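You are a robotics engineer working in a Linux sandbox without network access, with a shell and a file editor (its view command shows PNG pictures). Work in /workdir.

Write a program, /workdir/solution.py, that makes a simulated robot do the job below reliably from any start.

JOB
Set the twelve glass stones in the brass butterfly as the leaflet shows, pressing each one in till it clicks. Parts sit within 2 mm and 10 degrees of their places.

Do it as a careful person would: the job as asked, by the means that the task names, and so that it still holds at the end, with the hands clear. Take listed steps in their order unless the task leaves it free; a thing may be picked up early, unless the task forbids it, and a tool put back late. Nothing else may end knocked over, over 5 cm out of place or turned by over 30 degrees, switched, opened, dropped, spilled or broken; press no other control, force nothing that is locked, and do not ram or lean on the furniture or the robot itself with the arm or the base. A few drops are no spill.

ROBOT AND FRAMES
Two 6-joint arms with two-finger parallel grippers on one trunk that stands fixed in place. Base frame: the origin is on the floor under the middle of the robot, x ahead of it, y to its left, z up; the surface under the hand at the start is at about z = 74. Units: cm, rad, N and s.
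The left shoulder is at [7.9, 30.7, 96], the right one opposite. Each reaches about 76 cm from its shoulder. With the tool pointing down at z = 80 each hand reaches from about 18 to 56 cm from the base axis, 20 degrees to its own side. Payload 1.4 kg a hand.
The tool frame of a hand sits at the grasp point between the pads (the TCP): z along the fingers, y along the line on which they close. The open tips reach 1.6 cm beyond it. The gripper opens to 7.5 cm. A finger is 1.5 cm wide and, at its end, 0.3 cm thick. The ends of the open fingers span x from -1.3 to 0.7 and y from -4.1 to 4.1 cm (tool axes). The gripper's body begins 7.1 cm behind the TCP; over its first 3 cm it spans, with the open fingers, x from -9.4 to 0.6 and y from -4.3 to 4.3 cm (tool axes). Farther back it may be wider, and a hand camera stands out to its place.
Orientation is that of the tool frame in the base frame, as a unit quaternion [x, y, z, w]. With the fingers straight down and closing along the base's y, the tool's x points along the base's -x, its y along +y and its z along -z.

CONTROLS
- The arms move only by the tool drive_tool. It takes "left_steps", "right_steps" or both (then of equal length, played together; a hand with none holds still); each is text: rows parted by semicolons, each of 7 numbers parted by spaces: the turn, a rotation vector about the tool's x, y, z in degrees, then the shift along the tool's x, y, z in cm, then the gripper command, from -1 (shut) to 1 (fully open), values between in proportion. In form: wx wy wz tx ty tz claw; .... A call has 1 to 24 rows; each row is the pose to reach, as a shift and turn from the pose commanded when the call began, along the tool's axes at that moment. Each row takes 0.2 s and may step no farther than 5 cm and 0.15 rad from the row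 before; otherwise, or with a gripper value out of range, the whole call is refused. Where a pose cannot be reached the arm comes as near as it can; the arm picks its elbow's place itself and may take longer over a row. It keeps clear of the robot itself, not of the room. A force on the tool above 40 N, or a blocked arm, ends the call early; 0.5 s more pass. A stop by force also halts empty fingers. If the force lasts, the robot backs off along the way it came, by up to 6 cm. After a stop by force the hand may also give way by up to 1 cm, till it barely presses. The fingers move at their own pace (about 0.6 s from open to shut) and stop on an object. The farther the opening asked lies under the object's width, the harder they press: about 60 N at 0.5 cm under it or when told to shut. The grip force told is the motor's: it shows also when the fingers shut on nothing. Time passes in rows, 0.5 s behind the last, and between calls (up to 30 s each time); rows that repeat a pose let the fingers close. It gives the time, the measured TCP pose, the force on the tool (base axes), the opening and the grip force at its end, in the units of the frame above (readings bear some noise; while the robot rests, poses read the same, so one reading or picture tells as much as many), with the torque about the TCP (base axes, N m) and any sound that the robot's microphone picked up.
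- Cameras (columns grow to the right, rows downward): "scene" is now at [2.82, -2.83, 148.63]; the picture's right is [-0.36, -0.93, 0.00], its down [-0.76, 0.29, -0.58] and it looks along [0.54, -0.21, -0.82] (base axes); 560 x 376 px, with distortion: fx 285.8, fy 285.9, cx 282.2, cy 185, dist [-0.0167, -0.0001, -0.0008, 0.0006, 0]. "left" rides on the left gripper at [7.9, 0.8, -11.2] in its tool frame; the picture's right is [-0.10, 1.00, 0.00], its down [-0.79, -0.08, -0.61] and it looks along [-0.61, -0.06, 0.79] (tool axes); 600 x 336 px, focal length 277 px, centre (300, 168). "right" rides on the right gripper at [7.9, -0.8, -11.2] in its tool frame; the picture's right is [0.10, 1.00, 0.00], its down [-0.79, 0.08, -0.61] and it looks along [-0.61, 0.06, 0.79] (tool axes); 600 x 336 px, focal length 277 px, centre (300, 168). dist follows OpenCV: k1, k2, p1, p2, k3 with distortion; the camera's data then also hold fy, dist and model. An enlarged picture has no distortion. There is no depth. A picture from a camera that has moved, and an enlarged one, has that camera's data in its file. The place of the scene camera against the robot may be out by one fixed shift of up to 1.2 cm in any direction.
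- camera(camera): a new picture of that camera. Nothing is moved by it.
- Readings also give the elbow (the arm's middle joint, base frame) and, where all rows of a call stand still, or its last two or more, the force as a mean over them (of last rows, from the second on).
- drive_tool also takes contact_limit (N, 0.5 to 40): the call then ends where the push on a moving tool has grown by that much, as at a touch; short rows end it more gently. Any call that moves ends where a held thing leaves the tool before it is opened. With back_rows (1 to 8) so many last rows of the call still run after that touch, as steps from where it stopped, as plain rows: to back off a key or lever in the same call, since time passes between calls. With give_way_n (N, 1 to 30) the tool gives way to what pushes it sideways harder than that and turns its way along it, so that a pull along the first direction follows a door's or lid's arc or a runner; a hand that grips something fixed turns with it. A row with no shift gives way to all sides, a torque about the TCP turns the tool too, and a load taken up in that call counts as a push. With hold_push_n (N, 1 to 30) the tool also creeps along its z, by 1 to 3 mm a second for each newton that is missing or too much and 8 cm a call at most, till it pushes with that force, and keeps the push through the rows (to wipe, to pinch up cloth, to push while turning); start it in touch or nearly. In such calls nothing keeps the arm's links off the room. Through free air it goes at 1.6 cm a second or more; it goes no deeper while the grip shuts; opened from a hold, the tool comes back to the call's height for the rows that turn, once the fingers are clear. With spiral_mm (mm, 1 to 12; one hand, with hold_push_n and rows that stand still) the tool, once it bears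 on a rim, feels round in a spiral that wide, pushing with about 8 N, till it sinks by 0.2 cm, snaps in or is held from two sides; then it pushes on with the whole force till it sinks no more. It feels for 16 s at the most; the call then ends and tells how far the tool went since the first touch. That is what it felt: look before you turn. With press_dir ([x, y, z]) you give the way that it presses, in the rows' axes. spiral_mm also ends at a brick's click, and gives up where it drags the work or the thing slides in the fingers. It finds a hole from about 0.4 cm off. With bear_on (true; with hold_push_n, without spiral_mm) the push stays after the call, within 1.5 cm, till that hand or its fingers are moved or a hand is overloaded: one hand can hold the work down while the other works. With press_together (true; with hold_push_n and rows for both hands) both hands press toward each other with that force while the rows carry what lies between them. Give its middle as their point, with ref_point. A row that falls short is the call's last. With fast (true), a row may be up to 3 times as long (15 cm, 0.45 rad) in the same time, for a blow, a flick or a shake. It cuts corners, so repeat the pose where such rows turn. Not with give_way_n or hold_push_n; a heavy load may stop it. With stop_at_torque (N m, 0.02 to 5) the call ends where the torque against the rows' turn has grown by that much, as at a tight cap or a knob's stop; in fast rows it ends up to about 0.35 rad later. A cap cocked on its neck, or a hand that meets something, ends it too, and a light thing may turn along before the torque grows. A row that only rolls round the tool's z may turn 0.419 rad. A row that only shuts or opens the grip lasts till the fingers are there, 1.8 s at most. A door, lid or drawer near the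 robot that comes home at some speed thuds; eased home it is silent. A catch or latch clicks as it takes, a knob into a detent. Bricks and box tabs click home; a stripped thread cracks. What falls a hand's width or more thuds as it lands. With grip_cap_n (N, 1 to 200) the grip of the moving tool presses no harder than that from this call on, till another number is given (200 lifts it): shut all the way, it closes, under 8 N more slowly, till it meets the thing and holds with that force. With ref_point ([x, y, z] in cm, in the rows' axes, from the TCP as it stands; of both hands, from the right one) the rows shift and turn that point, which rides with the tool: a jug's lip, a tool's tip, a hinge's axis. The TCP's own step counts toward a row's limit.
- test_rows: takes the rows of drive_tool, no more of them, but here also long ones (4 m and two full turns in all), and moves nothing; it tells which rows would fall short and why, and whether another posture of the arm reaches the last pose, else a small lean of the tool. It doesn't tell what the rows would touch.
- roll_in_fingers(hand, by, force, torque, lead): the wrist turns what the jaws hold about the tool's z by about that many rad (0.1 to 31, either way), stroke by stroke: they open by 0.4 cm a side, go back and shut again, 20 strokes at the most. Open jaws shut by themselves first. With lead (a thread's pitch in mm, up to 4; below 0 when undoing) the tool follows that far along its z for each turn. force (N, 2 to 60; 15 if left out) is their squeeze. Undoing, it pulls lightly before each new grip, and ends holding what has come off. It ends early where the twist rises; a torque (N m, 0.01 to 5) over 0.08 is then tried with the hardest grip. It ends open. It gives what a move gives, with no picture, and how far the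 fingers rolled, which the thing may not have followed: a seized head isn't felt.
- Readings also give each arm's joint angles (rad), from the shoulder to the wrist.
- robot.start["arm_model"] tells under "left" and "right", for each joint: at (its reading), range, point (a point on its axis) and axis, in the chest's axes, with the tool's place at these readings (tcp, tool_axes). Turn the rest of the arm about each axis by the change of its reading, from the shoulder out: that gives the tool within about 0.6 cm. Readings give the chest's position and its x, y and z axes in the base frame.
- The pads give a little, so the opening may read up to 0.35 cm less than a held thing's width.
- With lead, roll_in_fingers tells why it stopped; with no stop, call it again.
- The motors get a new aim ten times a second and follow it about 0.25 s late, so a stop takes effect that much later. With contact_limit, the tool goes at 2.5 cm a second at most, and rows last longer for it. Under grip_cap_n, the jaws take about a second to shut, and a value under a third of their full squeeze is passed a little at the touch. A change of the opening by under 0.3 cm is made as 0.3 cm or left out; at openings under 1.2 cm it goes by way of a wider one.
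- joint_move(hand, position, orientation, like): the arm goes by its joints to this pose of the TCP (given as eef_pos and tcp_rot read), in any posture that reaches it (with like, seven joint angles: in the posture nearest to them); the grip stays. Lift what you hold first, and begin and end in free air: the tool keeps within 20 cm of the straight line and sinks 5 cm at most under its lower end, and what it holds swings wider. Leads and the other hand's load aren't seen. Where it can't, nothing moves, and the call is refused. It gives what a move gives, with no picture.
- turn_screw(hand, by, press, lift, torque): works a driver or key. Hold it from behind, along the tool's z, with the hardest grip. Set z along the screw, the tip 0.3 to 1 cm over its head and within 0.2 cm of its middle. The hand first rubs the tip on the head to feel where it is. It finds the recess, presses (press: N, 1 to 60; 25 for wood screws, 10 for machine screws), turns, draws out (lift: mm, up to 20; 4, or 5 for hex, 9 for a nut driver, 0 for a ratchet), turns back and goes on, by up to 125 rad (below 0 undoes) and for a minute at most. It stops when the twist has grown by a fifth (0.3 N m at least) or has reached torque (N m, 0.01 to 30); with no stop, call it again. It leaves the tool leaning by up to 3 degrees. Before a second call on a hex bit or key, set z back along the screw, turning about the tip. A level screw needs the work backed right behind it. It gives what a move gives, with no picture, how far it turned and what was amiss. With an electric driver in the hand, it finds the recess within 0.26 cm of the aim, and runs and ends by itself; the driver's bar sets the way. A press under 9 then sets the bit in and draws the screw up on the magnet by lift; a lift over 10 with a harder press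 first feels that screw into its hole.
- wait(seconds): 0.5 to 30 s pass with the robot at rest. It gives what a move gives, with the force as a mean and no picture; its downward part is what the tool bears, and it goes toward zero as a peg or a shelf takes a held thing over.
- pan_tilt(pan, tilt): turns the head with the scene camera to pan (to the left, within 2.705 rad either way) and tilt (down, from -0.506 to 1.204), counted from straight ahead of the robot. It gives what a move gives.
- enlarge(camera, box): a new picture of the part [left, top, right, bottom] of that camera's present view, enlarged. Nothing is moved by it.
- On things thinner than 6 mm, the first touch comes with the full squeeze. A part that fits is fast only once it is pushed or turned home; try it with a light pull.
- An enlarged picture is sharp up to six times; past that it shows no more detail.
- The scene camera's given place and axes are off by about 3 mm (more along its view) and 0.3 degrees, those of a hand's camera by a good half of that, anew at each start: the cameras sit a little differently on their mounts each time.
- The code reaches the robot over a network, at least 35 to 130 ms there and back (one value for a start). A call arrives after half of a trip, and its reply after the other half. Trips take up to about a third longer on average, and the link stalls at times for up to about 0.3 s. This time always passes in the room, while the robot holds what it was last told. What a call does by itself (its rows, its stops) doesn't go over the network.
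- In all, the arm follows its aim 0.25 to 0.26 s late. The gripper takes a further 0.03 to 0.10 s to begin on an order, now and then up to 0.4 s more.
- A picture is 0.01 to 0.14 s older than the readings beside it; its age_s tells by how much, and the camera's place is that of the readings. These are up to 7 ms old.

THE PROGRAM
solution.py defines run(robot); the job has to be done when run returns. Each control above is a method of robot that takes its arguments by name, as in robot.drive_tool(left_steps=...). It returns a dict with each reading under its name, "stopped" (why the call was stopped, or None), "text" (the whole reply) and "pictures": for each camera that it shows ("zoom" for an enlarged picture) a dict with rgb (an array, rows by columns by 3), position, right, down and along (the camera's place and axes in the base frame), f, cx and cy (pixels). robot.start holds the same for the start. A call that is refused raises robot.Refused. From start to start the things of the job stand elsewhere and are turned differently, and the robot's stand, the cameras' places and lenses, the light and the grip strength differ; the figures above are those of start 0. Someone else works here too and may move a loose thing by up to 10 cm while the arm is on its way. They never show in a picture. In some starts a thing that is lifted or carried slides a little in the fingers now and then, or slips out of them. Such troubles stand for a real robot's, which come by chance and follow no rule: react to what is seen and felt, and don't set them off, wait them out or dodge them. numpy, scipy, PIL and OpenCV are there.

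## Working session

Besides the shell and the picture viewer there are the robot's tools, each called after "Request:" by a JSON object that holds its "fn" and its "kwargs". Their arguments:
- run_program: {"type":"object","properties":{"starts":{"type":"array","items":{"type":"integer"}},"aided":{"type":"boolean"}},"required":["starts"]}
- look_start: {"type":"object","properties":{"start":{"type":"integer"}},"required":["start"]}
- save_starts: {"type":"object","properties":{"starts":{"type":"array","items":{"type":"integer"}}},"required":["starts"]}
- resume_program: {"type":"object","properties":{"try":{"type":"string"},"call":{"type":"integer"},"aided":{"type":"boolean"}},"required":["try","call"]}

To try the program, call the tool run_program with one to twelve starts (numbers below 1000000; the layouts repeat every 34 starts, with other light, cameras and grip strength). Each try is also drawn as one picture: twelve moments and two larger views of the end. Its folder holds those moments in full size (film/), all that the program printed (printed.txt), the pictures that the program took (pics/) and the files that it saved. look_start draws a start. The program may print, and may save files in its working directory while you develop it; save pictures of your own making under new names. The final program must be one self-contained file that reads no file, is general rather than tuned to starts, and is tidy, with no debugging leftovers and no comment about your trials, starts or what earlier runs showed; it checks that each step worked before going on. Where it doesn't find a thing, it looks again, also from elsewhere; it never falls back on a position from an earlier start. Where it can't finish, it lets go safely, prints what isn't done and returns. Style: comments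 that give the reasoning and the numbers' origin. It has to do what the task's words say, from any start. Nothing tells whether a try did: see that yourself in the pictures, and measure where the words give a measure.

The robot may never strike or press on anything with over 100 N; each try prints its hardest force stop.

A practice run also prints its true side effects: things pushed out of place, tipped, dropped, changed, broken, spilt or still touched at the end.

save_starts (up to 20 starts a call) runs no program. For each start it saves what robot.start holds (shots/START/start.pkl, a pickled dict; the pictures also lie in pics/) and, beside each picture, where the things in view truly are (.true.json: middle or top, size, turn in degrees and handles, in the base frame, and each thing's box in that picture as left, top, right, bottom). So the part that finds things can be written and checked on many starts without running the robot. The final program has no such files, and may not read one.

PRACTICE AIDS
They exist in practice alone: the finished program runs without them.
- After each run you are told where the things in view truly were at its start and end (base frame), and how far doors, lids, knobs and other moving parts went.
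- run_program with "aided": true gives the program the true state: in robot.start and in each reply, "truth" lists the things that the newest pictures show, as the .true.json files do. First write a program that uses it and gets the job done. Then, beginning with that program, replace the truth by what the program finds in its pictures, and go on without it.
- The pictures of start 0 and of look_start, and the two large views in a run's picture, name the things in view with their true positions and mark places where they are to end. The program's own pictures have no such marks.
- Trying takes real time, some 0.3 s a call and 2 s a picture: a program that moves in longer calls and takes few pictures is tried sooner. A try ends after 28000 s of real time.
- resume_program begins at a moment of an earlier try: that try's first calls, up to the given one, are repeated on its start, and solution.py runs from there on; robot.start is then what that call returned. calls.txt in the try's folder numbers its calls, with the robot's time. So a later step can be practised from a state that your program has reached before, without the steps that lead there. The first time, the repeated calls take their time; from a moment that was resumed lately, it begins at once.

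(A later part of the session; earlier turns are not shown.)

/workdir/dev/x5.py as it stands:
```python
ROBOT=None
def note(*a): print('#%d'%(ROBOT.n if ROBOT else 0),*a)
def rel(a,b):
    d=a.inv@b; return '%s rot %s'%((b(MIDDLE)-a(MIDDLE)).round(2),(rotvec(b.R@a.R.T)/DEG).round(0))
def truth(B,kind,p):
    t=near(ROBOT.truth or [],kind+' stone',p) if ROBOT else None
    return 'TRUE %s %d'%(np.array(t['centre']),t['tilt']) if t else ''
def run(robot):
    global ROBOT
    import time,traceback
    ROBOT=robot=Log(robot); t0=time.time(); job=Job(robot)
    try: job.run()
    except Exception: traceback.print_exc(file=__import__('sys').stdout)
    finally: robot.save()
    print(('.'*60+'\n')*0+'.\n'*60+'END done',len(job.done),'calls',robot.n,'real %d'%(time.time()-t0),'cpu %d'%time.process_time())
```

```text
truly, at the start (base frame, cm): brass butterfly middle [59.5, -7.7, 74.3], turned 83.0 degrees; oval purple stone middle [49.6, -11.9, 74.8], turned 43.0 degrees; long black stone middle [36.2, -39.2, 74.7], turned -146.0 degrees; large round blue stone middle [39.0, -19.3, 75.5], turned -168.0 degrees; large round blue stone middle [49.8, 10.8, 74.7], turned -63.0 degrees; square pink stone middle [56.7, -3.0, 75.3], turned -117.0 degrees; square pink stone middle [34.2, -2.2, 75.5], turned -81.0 degrees; medium round red stone middle [45.1, -1.5, 74.9], turned 100.0 degrees; medium round red stone middle [66.1, -36.7, 74.7], turned -148.0 degrees; six-sided green stone middle [43.8, -32.2, 75.5], turned 124.0 degrees; six-sided green stone middle [54.3, -14.0, 75.3], turned -179.0 degrees; small round white stone middle [37.6, -32.9, 75.5], turned -86.0 degrees; small round white stone middle [57.2, -25.7, 74.7], turned 76.0 degrees; brass candle holder middle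 [43.7, 17.5, 75.6], turned -90.0 degrees; beige bead board middle [38.5, -15.0, 74.4], turned -86.0 degrees; daisy figure middle [49.7, 17.5, 77.1], turned -90.0 degrees
truly, at the end (base frame, cm): brass butterfly middle [58.9, -10.1, 74.3], turned 82.0 degrees; oval purple stone middle [56.7, -9.8, 75.0], turned -98.0 degrees; long black stone middle [61.7, -10.5, 75.0], turned -98.0 degrees; large round blue stone middle [55.1, -14.8, 75.0], turned 150.0 degrees; large round blue stone middle [56.4, -4.5, 75.0], turned -142.0 degrees; square pink stone middle [51.6, -18.5, 75.1], turned -97.0 degrees; square pink stone middle [54.0, -0.1, 75.1], turned -97.0 degrees; medium round red stone middle [57.8, -0.6, 75.0], turned 82.0 degrees; medium round red stone middle [55.3, -19.0, 75.0], turned -165.0 degrees; six-sided green stone middle [63.1, -6.2, 75.0], turned 142.0 degrees; six-sided green stone middle [61.9, -14.9, 75.0], turned 142.0 degrees; small round white stone middle [64.7, -17.7, 75.0], turned -97.0 degrees; small round white stone middle [66.5, -4.2, 75.0], turned 89.0 degrees; pink mailer left front ear middle [36.5, -62.7, 74.1], turned to -0.0 degrees (shut 90.0, open 0.0); pink mailer front wall middle [36.4, -73.0, 74.1], turned to 0.0 degrees (shut 90.0, open 0.0); pink mailer left inner wall middle [44.7, -54.6, 74.1], turned to -0.0 degrees (shut 90.0, open 0.0)
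truly, parts that move: pink mailer left front ear turns from 90 (shut) to 0 (open) degrees: -0 at the start, -0 to -0 on the way, -0 at the end; pink mailer left inner wall turns from 90 (shut) to 0 (open) degrees: -0 at the start, -0 to -0 on the way, -0 at the end; pink mailer front wall turns from 90 (shut) to 0 (open) degrees: 0 at the start, 0 to 0 on the way, 0 at the end; pink mailer left wall top turns from 90 (shut) to 0 (open) degrees: -0 at the start, -0 to -0 on the way, -0 at the end; pink mailer left lid wing turns from 90 (shut) to 0 (open) degrees: 0 at the start, 0 to 0 on the way, 0 at the end
.09 -0.25] width 2.2
#562   again [ 0.05  0.06 -0.13] tilt 1 score 0.92 colour 0.83
#567   width 2.04 [ 0.05 -0.06  0.01]
#569   held [-0.03  0.01  0.02] rot [ 0.  1. -0.] score 1.47
#569   seating cost 0.1 lean 26 q [ 0.3   1.01  1.13  0.53  0.19 -0.46]
#574   held [0. 0. 0.] rot [0. 0. 0.] score 1.04
#574   sight 469 [ 0.06  0.41 -0.13] [ 0.1 -0.   0.6]
#574    lead 204 slope 0.20 doubt 0.39
#581    press 10 False [-1.7, 0.4, 13.4] [-0.22  0.02 -0.24]
#582    press 16 True [0.7, 0.0, 17.2] [-0.4  -0.14 -0.51]
#583   attempt 0 clicked True
#586 == bezel 10 white
#589  found white [ 38.65 -33.57  74.49] tilt 1 score 1.45 rival 1.11 TRUE [ 38.7 -32.9  75.5] 0
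#590   grasp cost 0.3 lean 28 q [-0.09  0.28  2.5  -0.19  0.01 -0.08] width 1.4
#593   again [ 0.02  0.22 -0.1 ] tilt 1 score 1.23 colour 0.97
#597   width 1.25 [0.1  0.05 0.02]
#599   held [-0.11  0.01  0.1 ] rot [ 1.  1. -0.] score 1.38
#599   seating cost 0.2 lean 30 q [ 0.14  1.05  1.08  0.44 -0.04  0.04]
#603   held [0. 0. 0.] rot [0. 0. 0.] score 1.20
#603   sight 353 [-0.02 -0.16 -0.19] [-0.3  0.   0. ]
#603    lead 184 slope 0.20 doubt 0.42
#610    press 10 False [-2.5, -0.9, 11.6] [-0.29  0.12 -0.36]
#611    press 16 True [2.5, 1.1, 17.1] [-0.45  0.15 -0.72]
#612   attempt 0 clicked True
#615 == bezel 11 white
#620  found white [ 39.96 -45.96  73.58] tilt 1 score 1.23 rival 0.94 TRUE [ 40.2 -45.2  74.7] 0
#621   grasp cost 0.4 lean 32 q [-0.41  0.42  2.38 -0.27 -0.07  0.06] width 1.4
#624   again [-0.01  0.03  0.01] tilt 1 score 0.99 colour 1.00
#629   width 1.23 [ 0.02  0.02 -0.03]
#631   held [-0.08  0.    0.08] rot [-0.  1. -0.] score 0.96
#631   seating cost 0.2 lean 34 q [ 0.36  1.01  1.17  0.31  0.03 -0.1 ]
#636   held [0. 0. 0.] rot [0. 0. 0.] score 0.93
#636   sight 329 [ 0.    0.22 -0.09] [-0.  -0.2  0. ]
#636    lead 171 slope 0.20 doubt 0.42
#639    press 10 False [-1.9, -1.4, 12.1] [-0.29 -0.01 -0.31]
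#640    press 16 True [-1.4, -0.9, 17.4] [-0.5  -0.09 -0.71]
#641   attempt 0 clicked True
#651 butterfly 0.59 765 [ 56.69 -17.85  73.37] 101.60865808650101
#661 off home [-3.49 -9.7  -0.  ]
#661  drag by blue right cost 0.6
#666   sight 619 [-0.23 -0.12 -0.23] [-0.1 -0.  -0.1]
#670   width 3.16 of 3.19
#679 butterfly 0.59 740 [ 59.5  -10.55  73.37] 82.43972865856644
#689 off home [-0.68 -2.41  0.  ]
All twelve stones are set.
.
.
.
.
.
.
.
.
.
.
.
.
.
.
.
.
.
.
.
.
.
.
.
.
.
.
.
.
.
.
.
.
.
.
.
.
.
.
.
.
.
.
.
.
.
.
.
.
.
.
.
.
.
.
.
.
.
.
.
.
END done 12 calls 689 real 1106 cpu 149

start 26: the program ran to its end; ended at 1509 s after 995 calls; force stops 0; side effects: none; picture: runs/019_start26/film.png
truly, at the start (base frame, cm): brass butterfly middle [64.0, 2.2, 74.3], turned 91.0 degrees; oval purple stone middle [33.8, 4.2, 75.5], turned -113.0 degrees; long black stone middle [32.9, 27.6, 74.7], turned -14.0 degrees; large round blue stone middle [56.3, -16.5, 74.7], turned 131.0 degrees; square pink stone middle [49.7, 12.1, 74.7], turned 51.0 degrees; square pink stone middle [52.2, -9.7, 74.7], turned -167.0 degrees; medium round red stone middle [50.8, 3.6, 74.7], turned -111.0 degrees; medium round red stone middle [45.6, -6.0, 75.1], turned -122.0 degrees; six-sided green stone middle [42.2, -25.5, 74.7], turned 81.0 degrees; six-sided green stone middle [49.9, -20.0, 74.7], turned 21.0 degrees; small round white stone middle [68.2, 18.2, 74.7], turned 32.0 degrees; small round white stone middle [61.5, -2.8, 75.2], turned 67.0 degrees; beige bead board middle [39.0, 2.4, 74.4], turned -93.0 degrees; pink mailer left front ear middle [36.5, -47.8, 74.1], turned to -0.0 degrees (shut 90.0, open 0.0); pink mailer front wall middle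 [36.4, -58.0, 74.1], turned to 0.0 degrees (shut 90.0, open 0.0); pink mailer left outer wall middle [44.7, -46.5, 74.1], turned to -0.0 degrees (shut 90.0, open 0.0)
truly, at the end (base frame, cm): brass butterfly middle [61.6, 4.6, 74.3], turned 97.0 degrees; oval purple stone middle [59.5, 4.4, 75.0], turned -83.0 degrees; long black stone middle [64.4, 5.0, 75.0], turned -83.0 degrees; large round blue stone middle [59.1, -0.9, 75.0], turned 52.0 degrees; large round blue stone middle [57.9, 9.4, 75.0], turned -172.0 degrees; square pink stone middle [54.4, 13.2, 75.1], turned 97.0 degrees; square pink stone middle [56.6, -5.3, 75.1], turned -174.0 degrees; medium round red stone middle [58.2, 13.6, 75.0], turned -84.0 degrees; medium round red stone middle [60.4, -4.9, 75.0], turned -150.0 degrees; six-sided green stone middle [64.7, 9.4, 75.0], turned 96.0 degrees; six-sided green stone middle [65.7, 0.7, 75.0], turned 37.0 degrees; small round white stone middle [67.5, 12.2, 75.0], turned 51.0 degrees; small round white stone middle [69.1, -1.3, 75.0], turned 75.0 degrees; pink mailer front wall middle [36.4, -58.0, 74.1], turned to 0.0 degrees (shut 90.0, open 0.0); pink mailer left front ear middle [36.5, -47.8, 74.1], turned to -0.0 degrees (shut 90.0, open 0.0); pink mailer right front ear middle [36.5, -68.3, 74.1], turned to -0.0 degrees (shut 90.0, open 0.0)
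truly, parts that move: pink mailer left front ear turns from 90 (shut) to 0 (open) degrees: -0 at the start, -0 to -0 on the way, -0 at the end; pink mailer front wall turns from 90 (shut) to 0 (open) degrees: 0 at the start, 0 to 0 on the way, 0 at the end; pink mailer left outer wall turns from 90 (shut) to 0 (open) degrees: -0 at the start, -0 to -0 on the way, -0 at the end; pink mailer right front ear turns from 90 (shut) to 0 (open) degrees: -0 at the start, -0 to -0 on the way, -0 at the end; pink mailer left inner wall turns from 90 (shut) to 0 (open) degrees: -0 at the start, -0 to -0 on the way, -0 at the end; pink mailer left wall top turns from 90 (shut) to 0 (open) degrees: -0 at the start, -0 to -0 on the way, -0 at the end
-0.2   1.08  1.07  0.33 -0.06  0.06]
#711   held [0. 0. 0.] rot [0. 0. 0.] score 0.84
#711   sight 374 [ 0.1  -0.02 -0.04] [ 0.   0.  -0.2]
#711    lead 186 slope 0.20 doubt 0.43
#718    press 10 False [0.6, -1.0, 11.9] [-0.39  0.04 -0.33]
#719    press 16 True [-4.0, 1.0, 16.8] [-0.66  0.05 -0.7 ]
#720   attempt 0 clicked True
#730 butterfly 0.67 846 [57.62 11.89 73.41] 84.33179677486268
#740 off home [-6.39  9.25  0.  ]
#740  drag by pink right cost 1.7
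#745   sight 439 [-0.13  0.12  0.09] [ 0.1 -0.1  0. ]
#753   width 2.20 of 2.24
#762 butterfly 0.67 796 [61.28  5.9  73.41] 97.11470911323528
#772 off home [-2.73  3.25  0.  ]
#772  drag by pink right cost 1.6
#777   sight 408 [-0.09  0.02 -0.04] [-0.  -0.2 -0. ]
#786   width 2.19 of 2.24
#794 butterfly 0.66 793 [61.53  5.57 73.41] 96.77384087685707
#804 off home [-2.48  2.92  0.  ]
#804  drag by pink right cost 1.6
#809   sight 413 [-0.08  0.04 -0.05] [ 0.  -0.1 -0.1]
#812   width 2.19 of 2.24
#820 butterfly 0.66 796 [61.55  5.51 73.41] 96.96393040388968
#830 off home [-2.47  2.87  0.  ]
#830  drag by pink right cost 1.6
#835   sight 409 [-0.14  0.05 -0.07] [-0.1 -0.2 -0. ]
#840   width 2.19 of 2.24
#848 butterfly 0.66 795 [61.55  5.5  73.41] 96.95188549816275
#858 off home [-2.46  2.86  0.  ]
#858  drag by pink right cost 1.6
#863   sight 403 [-0.11  0.04 -0.04] [-0.  -0.2 -0.1]
#867   width 2.19 of 2.24
#875 butterfly 0.66 791 [61.57  5.43 73.41] 96.77426967303506
#885 off home [-2.44  2.79  0.  ]
#885  drag by pink right cost 1.6
#890   sight 404 [-0.08  0.02 -0.04] [ 0.  -0.2 -0.1]
#894   width 2.19 of 2.24
#902 butterfly 0.65 790 [61.58  5.3  73.41] 97.17837798657621
#912 off home [-2.43  2.66  0.  ]
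#912  drag by pink right cost 1.6
#917   sight 401 [-0.13  0.05 -0.04] [-0.1 -0.2 -0.1]
#921   width 2.19 of 2.24
#929 butterfly 0.66 793 [61.61  5.24 73.41] 97.04048051814526
#939 off home [-2.4  2.6  0. ]
#939  drag by pink right cost 1.6
#944   sight 404 [-0.12  0.05 -0.03] [-0.  -0.2 -0.1]
#951   width 2.19 of 2.24
#959 butterfly 0.66 790 [61.62  5.21 73.41] 96.81977030470702
#969 off home [-2.39  2.57  0.  ]
#969  drag by pink right cost 1.6
#974   sight 420 [-0.13  0.04 -0.04] [-0.1 -0.1 -0. ]
#977   width 2.20 of 2.24
#985 butterfly 0.66 792 [61.63  5.13 73.41] 96.91682316003097
#995 off home [-2.38  2.49  0.  ]
All twelve stones are set.
.
.
.
.
.
.
.
.
.
.
.
.
.
.
.
.
.
.
.
.
.
.
.
.
.
.
.
.
.
.
.
.
.
.
.
.
.
.
.
.
.
.
.
.
.
.
.
.
.
.
.
.
.
.
.
.
.
.
.
.
END done 12 calls 995 real 1438 cpu 166

start 17: the program ran to its end; ended at 1085 s after 686 calls; force stops 0; side effects: none; picture: runs/019_start17/film.png
truly, at the start (base frame, cm): brass butterfly middle [55.9, -7.1, 74.3], turned -95.0 degrees; oval purple stone middle [35.0, -34.6, 74.7], turned -155.0 degrees; long black stone middle [53.3, -14.7, 75.0], turned 139.0 degrees; large round blue stone middle [52.9, 12.8, 74.7], turned 160.0 degrees; large round blue stone middle [60.2, -27.3, 74.7], turned 10.0 degrees; square pink stone middle [46.9, -11.5, 75.0], turned -30.0 degrees; square pink stone middle [40.3, -6.7, 75.5], turned -16.0 degrees; medium round red stone middle [45.9, -7.8, 74.9], turned 37.0 degrees; medium round red stone middle [27.4, -3.3, 74.7], turned -168.0 degrees; six-sided green stone middle [42.4, -2.6, 74.7], turned -147.0 degrees; six-sided green stone middle [56.7, -5.2, 75.0], turned 161.0 degrees; small round white stone middle [27.2, -10.7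, 74.7], turned -100.0 degrees; small round white stone middle [36.5, -4.3, 75.5], turned -77.0 degrees; beige bead board middle [34.7, -8.0, 74.4], turned -90.0 degrees; brass candle holder middle [38.7, 22.5, 75.6], turned -90.0 degrees; daisy figure middle [44.7, 22.5, 77.1], turned -90.0 degrees
truly, at the end (base frame, cm): brass butterfly middle [53.6, -6.0, 74.3], turned -84.0 degrees; oval purple stone middle [55.8, -5.8, 75.0], turned -85.0 degrees; long black stone middle [50.8, -6.3, 75.0], turned 96.0 degrees; large round blue stone middle [56.2, -0.5, 75.0], turned 141.0 degrees; large round blue stone middle [57.4, -10.8, 75.0], turned 29.0 degrees; square pink stone middle [60.8, -14.6, 75.1], turned -83.0 degrees; square pink stone middle [58.7, 3.9, 75.1], turned 7.0 degrees; medium round red stone middle [55.0, 3.5, 75.0], turned -16.0 degrees; medium round red stone middle [57.0, -15.0, 75.0], turned 74.0 degrees; six-sided green stone middle [49.5, -2.0, 75.0], turned -144.0 degrees; six-sided green stone middle [50.5, -10.8, 75.0], turned 156.0 degrees; small round white stone middle [47.7, -13.5, 75.0], turned -151.0 degrees; small round white stone middle [46.2, 0.0, 75.0], turned -84.0 degrees; pink mailer left front ear middle [31.5, -57.8, 74.1], turned to -0.0 degrees (shut 90.0, open 0.0); pink mailer front wall middle [31.4, -68.0, 74.1], turned to 0.0 degrees (shut 90.0, open 0.0); pink mailer left outer wall middle [39.7, -56.5, 74.1], turned to -0.0 degrees (shut 90.0, open 0.0)
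truly, parts that move: pink mailer front wall turns from 90 (shut) to 0 (open) degrees: 0 at the start, 0 to 0 on the way, 0 at the end; pink mailer left wall top turns from 90 (shut) to 0 (open) degrees: -0 at the start, -0 to -0 on the way, -0 at the end; pink mailer left inner wall turns from 90 (shut) to 0 (open) degrees: -0 at the start, -0 to -0 on the way, -0 at the end; pink mailer left front ear turns from 90 (shut) to 0 (open) degrees: -0 at the start, -0 to -0 on the way, -0 at the end; pink mailer left outer wall turns from 90 (shut) to 0 (open) degrees: -0 at the start, -0 to -0 on the way, -0 at the end
e [0.3, 0.8, 12.8] [-0.31  0.06 -0.12]
#575    press 16 True [1.1, 1.5, 17.2] [-0.41 -0.01 -0.41]
#576   attempt 0 clicked True
#579 == bezel 9 green
#582  found green [ 52.13 -19.98  74.06] tilt 1 score 1.15 rival 0.88 TRUE [ 52.6 -20.5  74.7] 0
#583   grasp cost 0.0 lean 16 q [0.2  0.81 1.54 0.41 0.02 0.03] width 2.2
#586   again [-0.08  0.03 -0.22] tilt 1 score 1.03 colour 0.98
#589   width 2.04 [0.03 0.01 0.09]
#591   held [-0.04  0.01 -0.09] rot [-1.  1. -0.] score 1.39
#591   seating cost 0.0 lean 18 q [ 0.42  0.81  1.48  0.44  0.07 -0.16]
#596   held [0. 0. 0.] rot [0. 0. 0.] score 1.07
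#596   sight 851 [-0.44  0.17 -0.14] [ 0.2 -0.1  0.4]
#596    lead 193 slope 0.20 doubt 0.32
#603    press 10 False [2.9, 1.8, 13.8] [-0.16 -0.09 -0.11]
#604    press 16 True [2.1, 0.7, 16.5] [-0.27 -0.1  -0.36]
#605   attempt 0 clicked True
#608 == bezel 10 white
#611  found white [35.9  -3.27 75.03] tilt 1 score 1.19 rival 0.80 TRUE [36.5 -4.3 75.5] 0
#612   grasp cost 0.0 lean 16 q [ 0.74  0.57  1.94  0.26  0.04 -0.03] width 1.4
#615   again [-0.04 -0.05 -0.11] tilt 1 score 1.18 colour 0.93
#622   width 1.26 [ 0.11  0.01 -0.04]
#624   held [-0.15  0.01  0.05] rot [-0.  0.  0.] score 1.65
#624   seating cost 0.0 lean 18 q [0.67 0.87 1.37 0.49 0.02 0.01]
#629   held [0. 0. 0.] rot [0. 0. 0.] score 1.28
#629   sight 595 [ 0.17 -0.07  0.07] [ 0.4 -0.1 -0.2]
#629    lead 170 slope 0.20 doubt 0.29
#636    press 10 False [1.3, 1.3, 11.7] [-0.18  0.02 -0.25]
#637    press 16 True [-1.8, -0.1, 17.3] [-0.37  0.03 -0.55]
#638   attempt 0 clicked True
#641 == bezel 11 white
#644  found white [26.58 -9.61 74.31] tilt 1 score 1.24 rival 0.85 TRUE [ 27.2 -10.7  74.7] 0
#645   grasp cost 0.3 lean 16 q [ 0.79  0.28  2.45  0.05  0.12 -0.32] width 1.4
#648   again [ 0.06 -0.13 -0.11] tilt 1 score 1.09 colour 0.99
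#655   width 1.26 [-0.08 -0.06 -0.06]
#657   held [-0.1   0.01  0.12] rot [-0.  1. -1.] score 1.49
#657   seating cost 0.0 lean 18 q [ 0.39  0.68  1.73  0.33 -0.01  0.15]
#661   held [0. 0. 0.] rot [0. 0. 0.] score 1.45
#661   sight 697 [ 0.04 -0.26 -0.15] [0.1 0.  0.2]
#661    lead 186 slope 0.20 doubt 0.31
#668    press 10 True [0.6, 0.2, 9.4] [-0.22  0.18 -0.28]
#669   attempt 0 clicked True
#676 butterfly 0.65 785 [53.24 -5.17 73.55] -83.58633337602205
#686 off home [-2.32  1.09  0.  ]
All twelve stones are set.
.
.
.
.
.
.
.
.
.
.
.
.
.
.
.
.
.
.
.
.
.
.
.
.
.
.
.
.
.
.
.
.
.
.
.
.
.
.
.
.
.
.
.
.
.
.
.
.
.
.
.
.
.
.
.
.
.
.
.
.
END done 12 calls 686 real 1060 cpu 126

start 8: the program ran to its end; ended at 970 s after 612 calls; force stops 0; side effects: none; picture: runs/019_start8/film.png
truly, at the start (base frame, cm): brass butterfly middle [55.1, -25.2, 74.3], turned 87.0 degrees; oval purple stone middle [48.9, -5.1, 74.7], turned -28.0 degrees; long black stone middle [26.0, -29.7, 74.6], turned 44.0 degrees; large round blue stone middle [53.2, 2.9, 74.7], turned 107.0 degrees; large round blue stone middle [56.5, -5.3, 74.7], turned -105.0 degrees; square pink stone middle [33.4, -19.9, 75.5], turned -34.0 degrees; square pink stone middle [43.5, -5.7, 74.7], turned -41.0 degrees; medium round red stone middle [39.9, -7.7, 75.0], turned -170.0 degrees; medium round red stone middle [47.5, 6.0, 74.7], turned -127.0 degrees; six-sided green stone middle [32.9, -46.1, 74.7], turned -176.0 degrees; six-sided green stone middle [49.0, -28.3, 75.0], turned -175.0 degrees; small round white stone middle [32.8, 7.5, 74.7], turned -55.0 degrees; small round white stone middle [28.8, 8.3, 74.7], turned 24.0 degrees; brass candle holder middle [38.7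, 33.4, 75.6], turned -90.0 degrees; ladybird figure middle [44.7, 33.4, 77.4], turned -90.0 degrees; brass candle holder middle [38.7, 28.1, 75.6], turned -90.0 degrees
truly, at the end (base frame, cm): brass butterfly middle [54.9, -25.2, 74.3], turned 86.0 degrees; oval purple stone middle [52.8, -25.1, 75.0], turned -94.0 degrees; long black stone middle [57.8, -25.4, 75.0], turned -94.0 degrees; large round blue stone middle [52.2, -19.8, 75.0], turned 41.0 degrees; large round blue stone middle [51.4, -30.2, 75.0], turned -117.0 degrees; square pink stone middle [48.1, -34.1, 75.1], turned -94.0 degrees; square pink stone middle [49.5, -15.5, 75.1], turned -94.0 degrees; medium round red stone middle [51.9, -34.3, 75.0], turned 176.0 degrees; medium round red stone middle [53.2, -15.8, 75.0], turned -162.0 degrees; six-sided green stone middle [58.2, -29.9, 75.0], turned -94.0 degrees; six-sided green stone middle [58.9, -21.1, 75.0], turned -154.0 degrees; small round white stone middle [61.1, -32.5, 75.0], turned -116.0 degrees; small round white stone middle [62.1, -18.9, 75.0], turned -27.0 degrees; pink mailer left front ear middle [31.5, -62.8, 74.1], turned to -0.0 degrees (shut 90.0, open 0.0); pink mailer left inner wall middle [39.7, -54.6, 74.1], turned to -0.0 degrees (shut 90.0, open 0.0); pink mailer left wall top middle [39.7, -58.0, 74.1], turned to -0.0 degrees (shut 90.0, open 0.0)
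truly, parts that move: pink mailer left front ear turns from 90 (shut) to 0 (open) degrees: -0 at the start, -0 to -0 on the way, -0 at the end; pink mailer front wall turns from 90 (shut) to 0 (open) degrees: 0 at the start, 0 to 0 on the way, 0 at the end; pink mailer left inner wall turns from 90 (shut) to 0 (open) degrees: -0 at the start, -0 to -0 on the way, -0 at the end; pink mailer left wall top turns from 90 (shut) to 0 (open) degrees: -0 at the start, -0 to -0 on the way, -0 at the end
rue [1.7, -0.7, 17.9] [-0.5  -0.23 -0.2 ]
#502   attempt 0 clicked True
#505 == bezel 9 green
#509  found green [33.85 -2.06 74.78] tilt 1 score 1.44 rival 0.98 TRUE [33.2 -2.5 75.5] 0
#510   grasp cost 0.1 lean 24 q [ 0.79  0.55  2.04  0.18 -0.01 -0.06] width 2.2
#514   again [-0.04 -0.02 -0.01] tilt 1 score 1.09 colour 1.00
#522   width 2.05 [-0.1  -0.06 -0.1 ]
#524   held [0.03 0.01 0.01] rot [-1.  1.  1.] score 1.45
#524   seating cost 0.1 lean 25 q [ 0.16  1.04  1.1   0.63  0.11 -0.34]
#528   held [0. 0. 0.] rot [0. 0. 0.] score 1.00
#528   sight 487 [ 0.07 -0.16  0.07] [ 0.2 -0.1 -0.5]
#528    lead 196 slope 0.20 doubt 0.38
#535    press 10 False [0.9, 1.3, 13.2] [-0.34 -0.14 -0.03]
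#536    press 16 True [-3.9, -0.7, 16.8] [-0.58 -0.11 -0.26]
#537   attempt 0 clicked True
#540 == bezel 10 white
#543  found white [33.45  8.04 74.15] tilt 1 score 1.20 rival 0.82 TRUE [32.8  7.5 74.7] 0
#544   grasp cost 0.2 lean 28 q [ 0.97  0.74  1.74  0.23 -0.1   0.13] width 1.4
#548   again [ 0.04  0.03 -0.04] tilt 1 score 1.00 colour 0.97
#551   width 1.25 [-0.03 -0.02  0.02]
#553   held [0.   0.01 0.09] rot [-1.  0. -1.] score 1.45
#553   seating cost 0.1 lean 29 q [-0.01  1.03  1.13  0.53 -0.14  0.19]
#558   held [0. 0. 0.] rot [0. 0. 0.] score 1.27
#558   sight 392 [ 0.01 -0.02  0.06] [-0.2 -0.   0.3]
#558    lead 176 slope 0.20 doubt 0.41
#565    press 10 False [-5.2, -0.7, 11.7] [-0.37  0.05 -0.15]
#566    press 16 True [0.5, 0.6, 18.2] [-0.6  -0.1  -0.36]
#567   attempt 0 clicked True
#570 == bezel 11 white
#574  found white [29.38  8.89 74.15] tilt 1 score 1.26 rival 0.88 TRUE [28.8  8.3 74.7] 0
#575   grasp cost 0.3 lean 32 q [ 1.04  0.66  1.93  0.04 -0.02 -0.03] width 1.4
#578   again [ 0.12  0.02 -0.05] tilt 1 score 1.17 colour 0.90
#580   width 1.25 [-0.06 -0.13  0.  ]
#582   held [-0.03  0.02  0.02] rot [-0.  0.  0.] score 1.65
#582   seating cost 0.2 lean 33 q [ 0.21  1.06  1.11  0.46 -0.06  0.01]
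#586   held [0. 0. 0.] rot [0. 0. 0.] score 1.17
#586   sight 354 [ 0.06 -0.07  0.08] [-0.1 -0.3 -0.5]
#586    lead 186 slope 0.20 doubt 0.43
#593    press 10 False [-1.0, -0.9, 12.3] [-0.35  0.   -0.15]
#594    press 16 True [-1.5, -0.3, 18.4] [-0.57  0.02 -0.39]
#595   attempt 0 clicked True
#602 butterfly 0.61 705 [ 55.82 -25.22  73.38] 85.62682318621609
#612 off home None
All twelve stones are set.
.
.
.
.
.
.
.
.
.
.
.
.
.
.
.
.
.
.
.
.
.
.
.
.
.
.
.
.
.
.
.
.
.
.
.
.
.
.
.
.
.
.
.
.
.
.
.
.
.
.
.
.
.
.
.
.
.
.
.
.
END done 12 calls 612 real 940 cpu 120
```

```bash
cd /workdir; sed -i "s/print(('.'\*60+'\\\\n')\*0+'.\\\\n'\*60+'END/print('-'*2100+'\\\\nEND/" dev/x5.py; tail -1 dev/x5.py; cat > dev/brief.sh <<'E'
for d in runs/$1*; do echo "#### $d"; grep -a 'afresh\|>>\|attempt [1-9]\|clicked False\|no seating\|clearing\|drag by\|Traceback\|Error\|Not done\|END\|brass' $d/printed.txt | cut -c1-130 | sed 's/Looking afresh/LA/' | tr -s ' ' | tr '\n' ';'; echo; done
E
sh dev/brief.sh 019
```

```text
    print('-'*2100+'\nEND done',len(job.done),'calls',robot.n,'real %d'%(time.time()-t0),'cpu %d'%time.process_time())
#### runs/019_start10
#74 drag by green right cost 0.9;#133 drag by green right cost 0.9;#414 no seating inf;LA: the hand does not get to its place.;#578 no seating inf;#661 drag by green right cost 0.9;END done 12 calls 687 real 1060 cpu 125;
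#### runs/019_start17
#122 drag by blue right cost 0.6;#149 clearing green;#233 attempt 0 clicked False;#242 attempt 1 clicked True;#387 attempt 0 clicked False;#400 attempt 1 clicked False;#414 attempt 2 clicked False;#426 attempt 3 clicked True;LA: the hand does not get to its place.;END done 12 calls 686 real 1060 cpu 126;
#### runs/019_start19
#93 drag by black right cost 0.2;#143 drag by black right cost 0.0;#174 clearing white;#382 no seating inf;#612 drag by black right cost 0.2;END done 12 calls 640 real 942 cpu 111;
#### runs/019_start26
#91 drag by pink right cost 1.7;#137 drag by blue left cost 1.6;#197 attempt 0 clicked False;#209 attempt 1 clicked False;#209 no seating inf;LA: the hand does not get to its place.;#320 clearing white;#485 no seating inf;#603 no seating inf;#685 no seating inf;#740 drag by pink right cost 1.7;#772 drag by pink right cost 1.6;#804 drag by pink right cost 1.6;#830 drag by pink right cost 1.6;#858 drag by pink right cost 1.6;#885 drag by pink right cost 1.6;#912 drag by pink right cost 1.6;#939 drag by pink right cost 1.6;#969 drag by pink right cost 1.6;END done 12 calls 995 real 1438 cpu 166;
#### runs/019_start29
#69 drag by black right cost 0.4;#141 no seating inf;#182 clearing red;#232 clearing pink;#442 no seating inf;#464 no seating inf;#567 drag by black right cost 0.4;END done 12 calls 594 real 947 cpu 130;
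#### runs/019_start30
LA: the purple stone is no longer where it was seen.;#96 drag by blue right cost 0.8;#153 attempt 0 clicked False;#163 attempt 1 clicked False;#163 no seating inf;#233 clearing green;#283 clearing pink;#364 no seating inf;#483 no seating inf;#661 drag by blue right cost 0.6;END done 12 calls 689 real 1106 cpu 149;
#### runs/019_start6
#85 drag by blue right cost 0.6;#116 clearing green;#158 no seating inf;#196 attempt 0 clicked False;#208 attempt 1 clicked False;#208 no seating inf;#336 attempt 0 clicked False;LA: the hand does not get to its place.;#398 attempt 0 clicked False;LA: the hand does not get to its place.;#466 attempt 0 clicked False;LA: the hand does not get to its place.;#529 attempt 0 clicked False;LA: the hand does not get to its place.;#608 attempt 0 clicked False;LA: the hand does not get to its place.;#671 attempt 0 clicked False;LA: the hand does not get to its place.;#737 attempt 0 clicked False;#750 attempt 1 clicked False;#764 attempt 2 clicked False;#764 no seating inf;LA: the hand does not get to its place.;LA: the hand does not get to its place.;#919 no seating inf;#1184 no seating inf;#1206 no seating inf;#1305 drag by blue right cost 0.6;END done 12 calls 1332 real 2310 cpu 341;
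#### runs/019_start8
#37 no seating inf;#64 no seating inf;#120 no seating inf;#153 clearing green;LA: the hand camera does not find the butterfly where it was.;LA: the hand camera does not find the butterfly where it was.;#284 no seating inf;#403 no seating inf;END done 12 calls 612 real 940 cpu 120;
```

```bash
cd /workdir && cat > dev/part.sh <<'E'
# part.sh run from to
awk -F'#' -v a=$2 -v b=$3 '{split($2,x," "); n=x[1]+0; if (n>0) c=n; if (c>=a && c<=b) print}' runs/$1/printed.txt | grep -av '  stone \|butterfly 0\|span\|^---' | tr -s ' ' | cut -c1-120
E
sh dev/part.sh 019_start6 160 410; sh dev/part.sh 019_start6 700 880
```

```text
#160 put down at [42. -2. 75.15] lean -36 tilt 6 cost 3.3
#172 found black [41.99 -2.1 75.24] tilt 1 score 0.84 rival 0.54 TRUE [42.1 -3.2 75.5] 0
#173 grasp cost 0.0 lean 20 q [ 0.66 0.71 1.72 0.32 0. -0.02] width 1.3
#176 again [ 0.02 -0.1 -0.11] tilt 0 score 0.68 colour 0.98
#181 width 1.18 [-0.11 -0.09 -0.02]
#183 held [ 0.11 -0.02 -0.06] rot [ 0. -1. 0.] score 1.84
#183 seating cost 0.0 lean 20 q [ 0.02 1.04 1.06 0.65 -0.08 0.21]
#187 held [0. 0. 0.] rot [0. 0. 0.] score 1.37
#187 sight 848 [-0.07 -0.03 -0.12] [-0.1 -0. 0. ]
#187 lead 211 slope 0.15 doubt 0.25
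#193 press 10 False [3.8, 0.0, 12.3] [-0.12 -0.01 0.01]
#194 press 16 False [-2.2, 0.3, 18.3] [-0.3 -0.15 -0.22]
#195 press 22 False [1.9, 0.4, 22.8] [-0.6 0.02 -0.56]
#196 attempt 0 clicked False
#199 held [-0.32 -0. 0.03] rot [-0. 15. -1.] score 1.84
#199 sight 861 [ 0.05 -0.06 0.02] [-0.2 -0.1 -0.2]
#199 lead 31 slope 0.15 doubt 0.25
#205 press 10 False [0.1, -0.5, 13.2] [ 0.31 -0.17 0.24]
#206 press 16 False [2.1, 0.0, 16.4] [ 0.12 -0.07 -0.03]
#207 press 22 False [4.3, 0.4, 21.0] [-0.16 -0.11 -0.43]
#208 attempt 1 clicked False
#208 no seating inf
#209 put down at [42. -6. 74.96] lean 36 tilt 1 cost 1.9
#219 found black [42.46 -5.7 75.09] tilt 1 score 0.80 rival 0.52 TRUE [42.6 -6.8 75.5] 0
#220 grasp cost 0.0 lean 20 q [ 0.59 0.66 1.81 0.27 0. -0.02] width 1.3
#223 again [-0. -0.02 0.02] tilt 0 score 0.62 colour 0.97
#231 width 1.18 [-0.1 0.07 0.04]
#233 held [ 0.02 -0.03 -0.13] rot [-0. -1. 0.] score 1.87
#233 seating cost 0.0 lean 20 q [ 0.02 1.04 1.05 0.65 -0.09 0.22]
#237 held [0. 0. 0.] rot [0. 0. 0.] score 1.39
#237 sight 852 [-0.05 -0.22 -0.13] [-0.2 0. -0.2]
#237 lead 120 slope 0.15 doubt 0.25
#244 press 10 False [-6.5, 0.3, 11.6] [-0.38 0.13 -0.06]
#245 press 16 True [-4.7, 0.4, 16.8] [-0.54 0.06 -0.31]
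#246 attempt 0 clicked True
#249 == bezel 1 purple
#252 found purple [ 34.4 -41.26 74.39] tilt 1 score 1.32 rival 0.92 TRUE [ 34.5 -41.9 74.7] 0
#253 grasp cost 0.1 lean 16 q [-0.4 0.37 2.33 0.15 -0.15 0.53] width 1.6
#256 again [-0.07 -0. -0.14] tilt 1 score 1.11 colour 0.95
#261 width 1.45 [ 0.02 -0.08 -0. ]
#263 held [ 0.04 -0.02 -0.04] rot [ 1. -0. -0.] score 1.91
#263 seating cost 0.0 lean 16 q [ 0.03 0.9 1.33 0.59 -0.06 0.25]
#268 held [0. 0. 0.] rot [0. 0. 0.] score 1.29
#268 sight 1181 [-0.05 0.19 -0.14] [-0. 0.1 0.1]
#268 lead 165 slope 0.20 doubt 0.31
#275 press 10 False [0.5, -0.2, 10.6] [-0.17 -0.09 -0.05]
#276 press 16 True [3.1, 0.2, 17.3] [-0.25 -0.07 -0.27]
#277 attempt 0 clicked True
#280 == bezel 2 blue
#283 found blue [ 40.59 -21.58 75.11] tilt 1 score 1.24 rival 0.73 TRUE [ 40.6 -22.5 75.5] 0
#284 grasp cost 0.0 lean 16 q [ 0.22 0.47 2.13 0.22 0.05 -0.18] width 2.7
#287 again [-0.05 -0.09 -0.08] tilt 0 score 1.15 colour 0.52
#290 width 2.62 [0.09 0.06 0.07]
#292 held [-0.06 -0.01 -0.08] rot [-0. -0. 0.] score 1.45
#292 seating cost 0.0 lean 16 q [-0.06 0.81 1.49 0.5 0. -0.05]
#297 held [0. 0. 0.] rot [0. 0. 0.] score 1.22
#297 sight 967 [-0.02 -0.16 -0.13] [-0.1 0. -0.2]
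#297 lead 170 slope 0.20 doubt 0.28
#304 press 10 False [0.8, 0.3, 12.7] [-0.18 -0.01 -0.06]
#305 press 16 True [1.4, 0.3, 17.7] [-0.23 -0.05 -0.28]
#306 attempt 0 clicked True
#309 == bezel 3 blue
#312 found blue [ 32.14 -20.65 74.35] tilt 0 score 1.30 rival 0.79 TRUE [ 32.2 -21.6 74.7] 0
#313 grasp cost 0.0 lean 16 q [ 0.33 0.28 2.49 0.05 0.02 -0.09] width 2.7
#316 again [-0.09 -0.04 -0.05] tilt 0 score 1.15 colour 0.66
#319 width 2.62 [ 0.05 -0. -0. ]
#321 held [-0.09 -0.01 -0.07] rot [-0. -0. -0.] score 1.54
#321 seating cost 0.0 lean 16 q [ 0.15 0.92 1.29 0.6 -0.06 0.17]
#326 held [0. 0. 0.] rot [0. 0. 0.] score 0.95
#326 sight 788 [-0.01 0.05 -0.06] [0. 0.2 0.4]
#326 lead 181 slope 0.20 doubt 0.30
#333 press 10 False [-3.1, -0.2, 16.8] [0.08 0.13 1.09]
#334 press 16 False [0.0, 0.3, 20.5] [0.03 0.09 0.91]
#335 press 22 False [-1.8, -0.1, 26.6] [-0.26 0.1 0.59]
#336 attempt 0 clicked False
#339 held [0. 0. 0.] rot [0. 0. 0.] score 0.94
#339 sight 889 [ 0.04 -0.02 -0.1 ] [-0.1 0. 0. ]
#339 lead 1 slope 0.20 doubt 0.30
Looking afresh: the hand does not get to its place.
#345 put down at [ 42. -20. 74.95] lean 16 tilt 0 cost 0.9
#367 found pink [ 42.53 -11.88 75. ] tilt 1 score 0.76 rival 0.46 TRUE [ 42.3 -12.8 75.5] 0
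#368 found white [ 56.72 -22.36 74.12] tilt 88 score 0.61 rival 0.65 TRUE [ 56.1 -23.1 75. ] 90
#369 found pink [49.79 2.61 74.43] tilt 57 score 0.57 rival 0.44 TRUE [49.5 1.7 75.1] 53
#370 found white [ 79.71 -58.4 74.52] tilt 167 score 0.38 rival 0.65 TRUE [ 41.4 -43.5 74.7] 0
#371 found white [60.42 32.19 74.37] tilt 3 score 0.44 rival 0.65 TRUE [ 56.1 -23.1 75. ] 90
#374 found blue [ 41.85 -20.1 75.04] tilt 0 score 1.28 rival 0.67 TRUE [ 41.9 -21. 75.5] 0
#375 grasp cost 0.0 lean 16 q [ 0.26 0.51 2.06 0.24 0. -0.02] width 2.7
#378 again [-0.02 0. -0.02] tilt 0 score 1.18 colour 0.52
#381 width 2.62 [0.11 0.02 0.01]
#383 held [-0.1 -0.01 -0.1 ] rot [-0. 0. -0.] score 1.45
#383 seating cost 0.0 lean 16 q [ 0.15 0.93 1.27 0.61 -0.05 0.16]
#388 held [0. 0. 0.] rot [0. 0. 0.] score 1.05
#388 sight 891 [-0.1 -0.15 -0.12] [-0. 0. -0.1]
#388 lead 181 slope 0.20 doubt 0.30
#395 press 10 False [1.0, 0.3, 17.3] [0.07 0.11 1.13]
#396 press 16 False [1.3, -0.5, 22.2] [-0.02 0.09 0.96]
#397 press 22 False [-2.5, 0.2, 27.0] [-0.29 0.03 0.65]
#398 attempt 0 clicked False
#401 held [0. 0. 0.] rot [0. 0. 0.] score 1.02
#401 sight 875 [-0.04 0.1 -0.09] [-0. 0. 0.1]
#401 lead 1 slope 0.20 doubt 0.30
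Looking afresh: the hand does not get to its place.
#407 put down at [ 44. -18. 74.95] lean 16 tilt 0 cost 0.8
#703 found pink [ 42.56 -11.89 74.94] tilt 2 score 0.75 rival 0.45 TRUE [ 42.3 -12.8 75.5] 0
#704 found white [ 55.86 -22.47 74.94] tilt 89 score 0.61 rival 0.65 TRUE [ 55.9 -23.5 75. ] 90
#705 found pink [50.1 2.65 73.97] tilt 56 score 0.60 rival 0.44 TRUE [49.5 1.7 75.1] 54
#706 found white [ 79.89 -58.54 74.25] tilt 45 score 0.35 rival 0.65 TRUE [ 41.4 -43.5 74.7] 0
#707 found white [60.73 32.33 74.08] tilt 46 score 0.46 rival 0.65 TRUE [ 55.9 -23.5 75. ] 90
#710 found blue [ 43.93 -17.98 75.11] tilt 1 score 1.22 rival 0.67 TRUE [ 43.9 -18.9 75.5] 0
#711 grasp cost 0.2 lean 16 q [ 0.31 0.62 1.86 0.47 -0.25 1.03] width 2.7
#714 again [ 0.05 -0.1 0.02] tilt 0 score 1.10 colour 0.49
#720 width 2.62 [-0.19 0.03 0.03]
#722 held [-0.07 -0.01 -0.02] rot [-0. -0. -0.] score 1.43
#722 seating cost 0.0 lean 16 q [ 0.15 0.93 1.27 0.62 -0.06 0.16]
#727 held [0. 0. 0.] rot [0. 0. 0.] score 1.04
#727 sight 891 [-0.03 0.06 -0.02] [ 0.2 -0.1 0.1]
#727 lead 181 slope 0.20 doubt 0.30
#734 press 10 False [-0.4, -0.3, 16.8] [0.24 0.22 1.18]
#735 press 16 False [-1.4, -0.2, 20.6] [0.22 0.19 0.96]
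#736 press 22 False [-1.4, -0.4, 26.6] [-0.04 0.15 0.63]
#737 attempt 0 clicked False
#740 held [0. 0. 0.] rot [0. 0. 0.] score 0.79
#740 sight 896 [ 0.01 -0.24 0.04] [ 0.1 -0.1 -0.2]
#740 lead 1 slope 0.20 doubt 0.30
#747 press 10 False [0.7, -0.8, 13.5] [1.29 0.13 1.05]
#748 press 16 False [0.9, 0.3, 15.9] [1.42 0.09 0.38]
#749 press 22 False [1.8, 0.1, 19.9] [ 0.85 0.09 -0.57]
#750 attempt 1 clicked False
#753 held [-0.02 0. -0.47] rot [-0. 23. -0.] score 0.74
#753 sight 875 [0.02 0.17 0.2 ] [ 0.2 -0.2 0.2]
#753 lead 91 slope 0.20 doubt 0.25
#760 press 10 False [0.0, 2.9, 9.4] [ 0.04 1.08 -0.02]
#761 press 16 False [-0.9, 2.7, 17.4] [-0.11 1.1 -0.27]
#762 press 22 False [1.4, 2.6, 20.3] [-0.46 1.09 -0.62]
#763 press 27 False [0.7, 1.6, 23.6] [-0.79 1.09 -1.24]
#764 attempt 2 clicked False
#764 no seating inf
#765 put down at [ 44. -18. 75.05] lean 40 tilt 1 cost 1.2
#776 found blue [ 44.15 -18.21 75.1 ] tilt 0 score 1.27 rival 0.66 TRUE [ 44.1 -19. 75.5] 0
#777 grasp cost 0.2 lean 16 q [ 0.3 0.63 1.85 0.47 -0.24 1.01] width 2.7
#780 again [-0.02 0.08 0.03] tilt 1 score 1.09 colour 0.49
#784 width 2.62 [-0.04 -0.03 -0.03]
#786 held [ 0.06 -0.01 -0.1 ] rot [-0. -0. -0.] score 1.44
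#786 seating cost 0.0 lean 16 q [ 0.15 0.93 1.26 0.62 -0.06 0.16]
#791 held [0. 0. 0.] rot [0. 0. 0.] score 0.99
#791 sight 882 [-0.15 -0.07 0.02] [ 0.2 -0.1 0.4]
#791 lead 271 slope 0.20 doubt 0.25
Looking afresh: the hand does not get to its place.
#797 put down at [ 44. -18. 74.94] lean 16 tilt 0 cost 1.0
#820 found pink [ 42.46 -11.86 75.14] tilt 2 score 0.74 rival 0.45 TRUE [ 42.3 -12.8 75.5] 0
#821 found white [ 55.67 -22.43 74.26] tilt 92 score 0.61 rival 0.65 TRUE [ 55.2 -23.2 75. ] 90
#822 found pink [49.94 2.63 74.22] tilt 56 score 0.59 rival 0.45 TRUE [49.5 1.7 75.1] 54
#823 found white [ 79.67 -58.48 74.45] tilt 133 score 0.33 rival 0.65 TRUE [ 41.4 -43.5 74.7] 0
#824 found white [60.29 32.13 74.6 ] tilt 28 score 0.48 rival 0.65 TRUE [ 55.2 -23.2 75. ] 90
#827 found blue [ 43.82 -17.93 75.12] tilt 0 score 1.31 rival 0.70 TRUE [ 43.8 -18.9 75.5] 0
#828 grasp cost 0.2 lean 16 q [ 0.29 0.62 1.86 0.47 0.24 -1.07] width 2.7
#831 again [-0.06 -0. -0.03] tilt 0 score 1.14 colour 0.90
#834 width 2.62 [ 0.17 0.08 -0. ]
#836 held [-0.07 -0.01 -0.1 ] rot [-0. -0. -0.] score 1.54
#836 seating cost 0.0 lean 16 q [ 0.15 0.94 1.26 0.63 -0.06 0.15]
#841 held [0. 0. 0.] rot [0. 0. 0.] score 1.04
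#841 sight 895 [-0.04 0.07 -0. ] [ 0.1 -0.1 0.1]
#841 lead 181 slope 0.20 doubt 0.30
Looking afresh: the hand does not get to its place.
#846 == bezel 4 pink
#847 put down at [ 44. -22. 74.95] lean 16 tilt 1 cost 1.0
#869 found pink [ 42.27 -11.81 75.5 ] tilt 2 score 0.75 rival 0.45 TRUE [ 42.3 -12.8 75.5] 0
#870 found white [ 56.69 -22.28 74.12] tilt 92 score 0.65 rival 0.65 TRUE [ 56.1 -23.1 75. ] 90
#871 found pink [49.57 2.58 74.88] tilt 54 score 0.61 rival 0.50 TRUE [49.5 1.7 75.1] 54
#872 found white [ 80.07 -58.79 74.07] tilt 130 score 0.36 rival 0.65 TRUE [ 41.4 -43.5 74.7] 0
#873 found white [60.36 32.13 74.43] tilt 4 score 0.44 rival 0.65 TRUE [ 56.1 -23.1 75. ] 90
#877 found pink [ 42.24 -11.82 75.19] tilt 0 score 0.89 rival 0.50 TRUE [ 42.3 -12.8 75.5] 0
#878 grasp cost 0.0 lean 16 q [ 0.46 0.61 1.89 0.31 -0.01 -0. ] width 1.8
```

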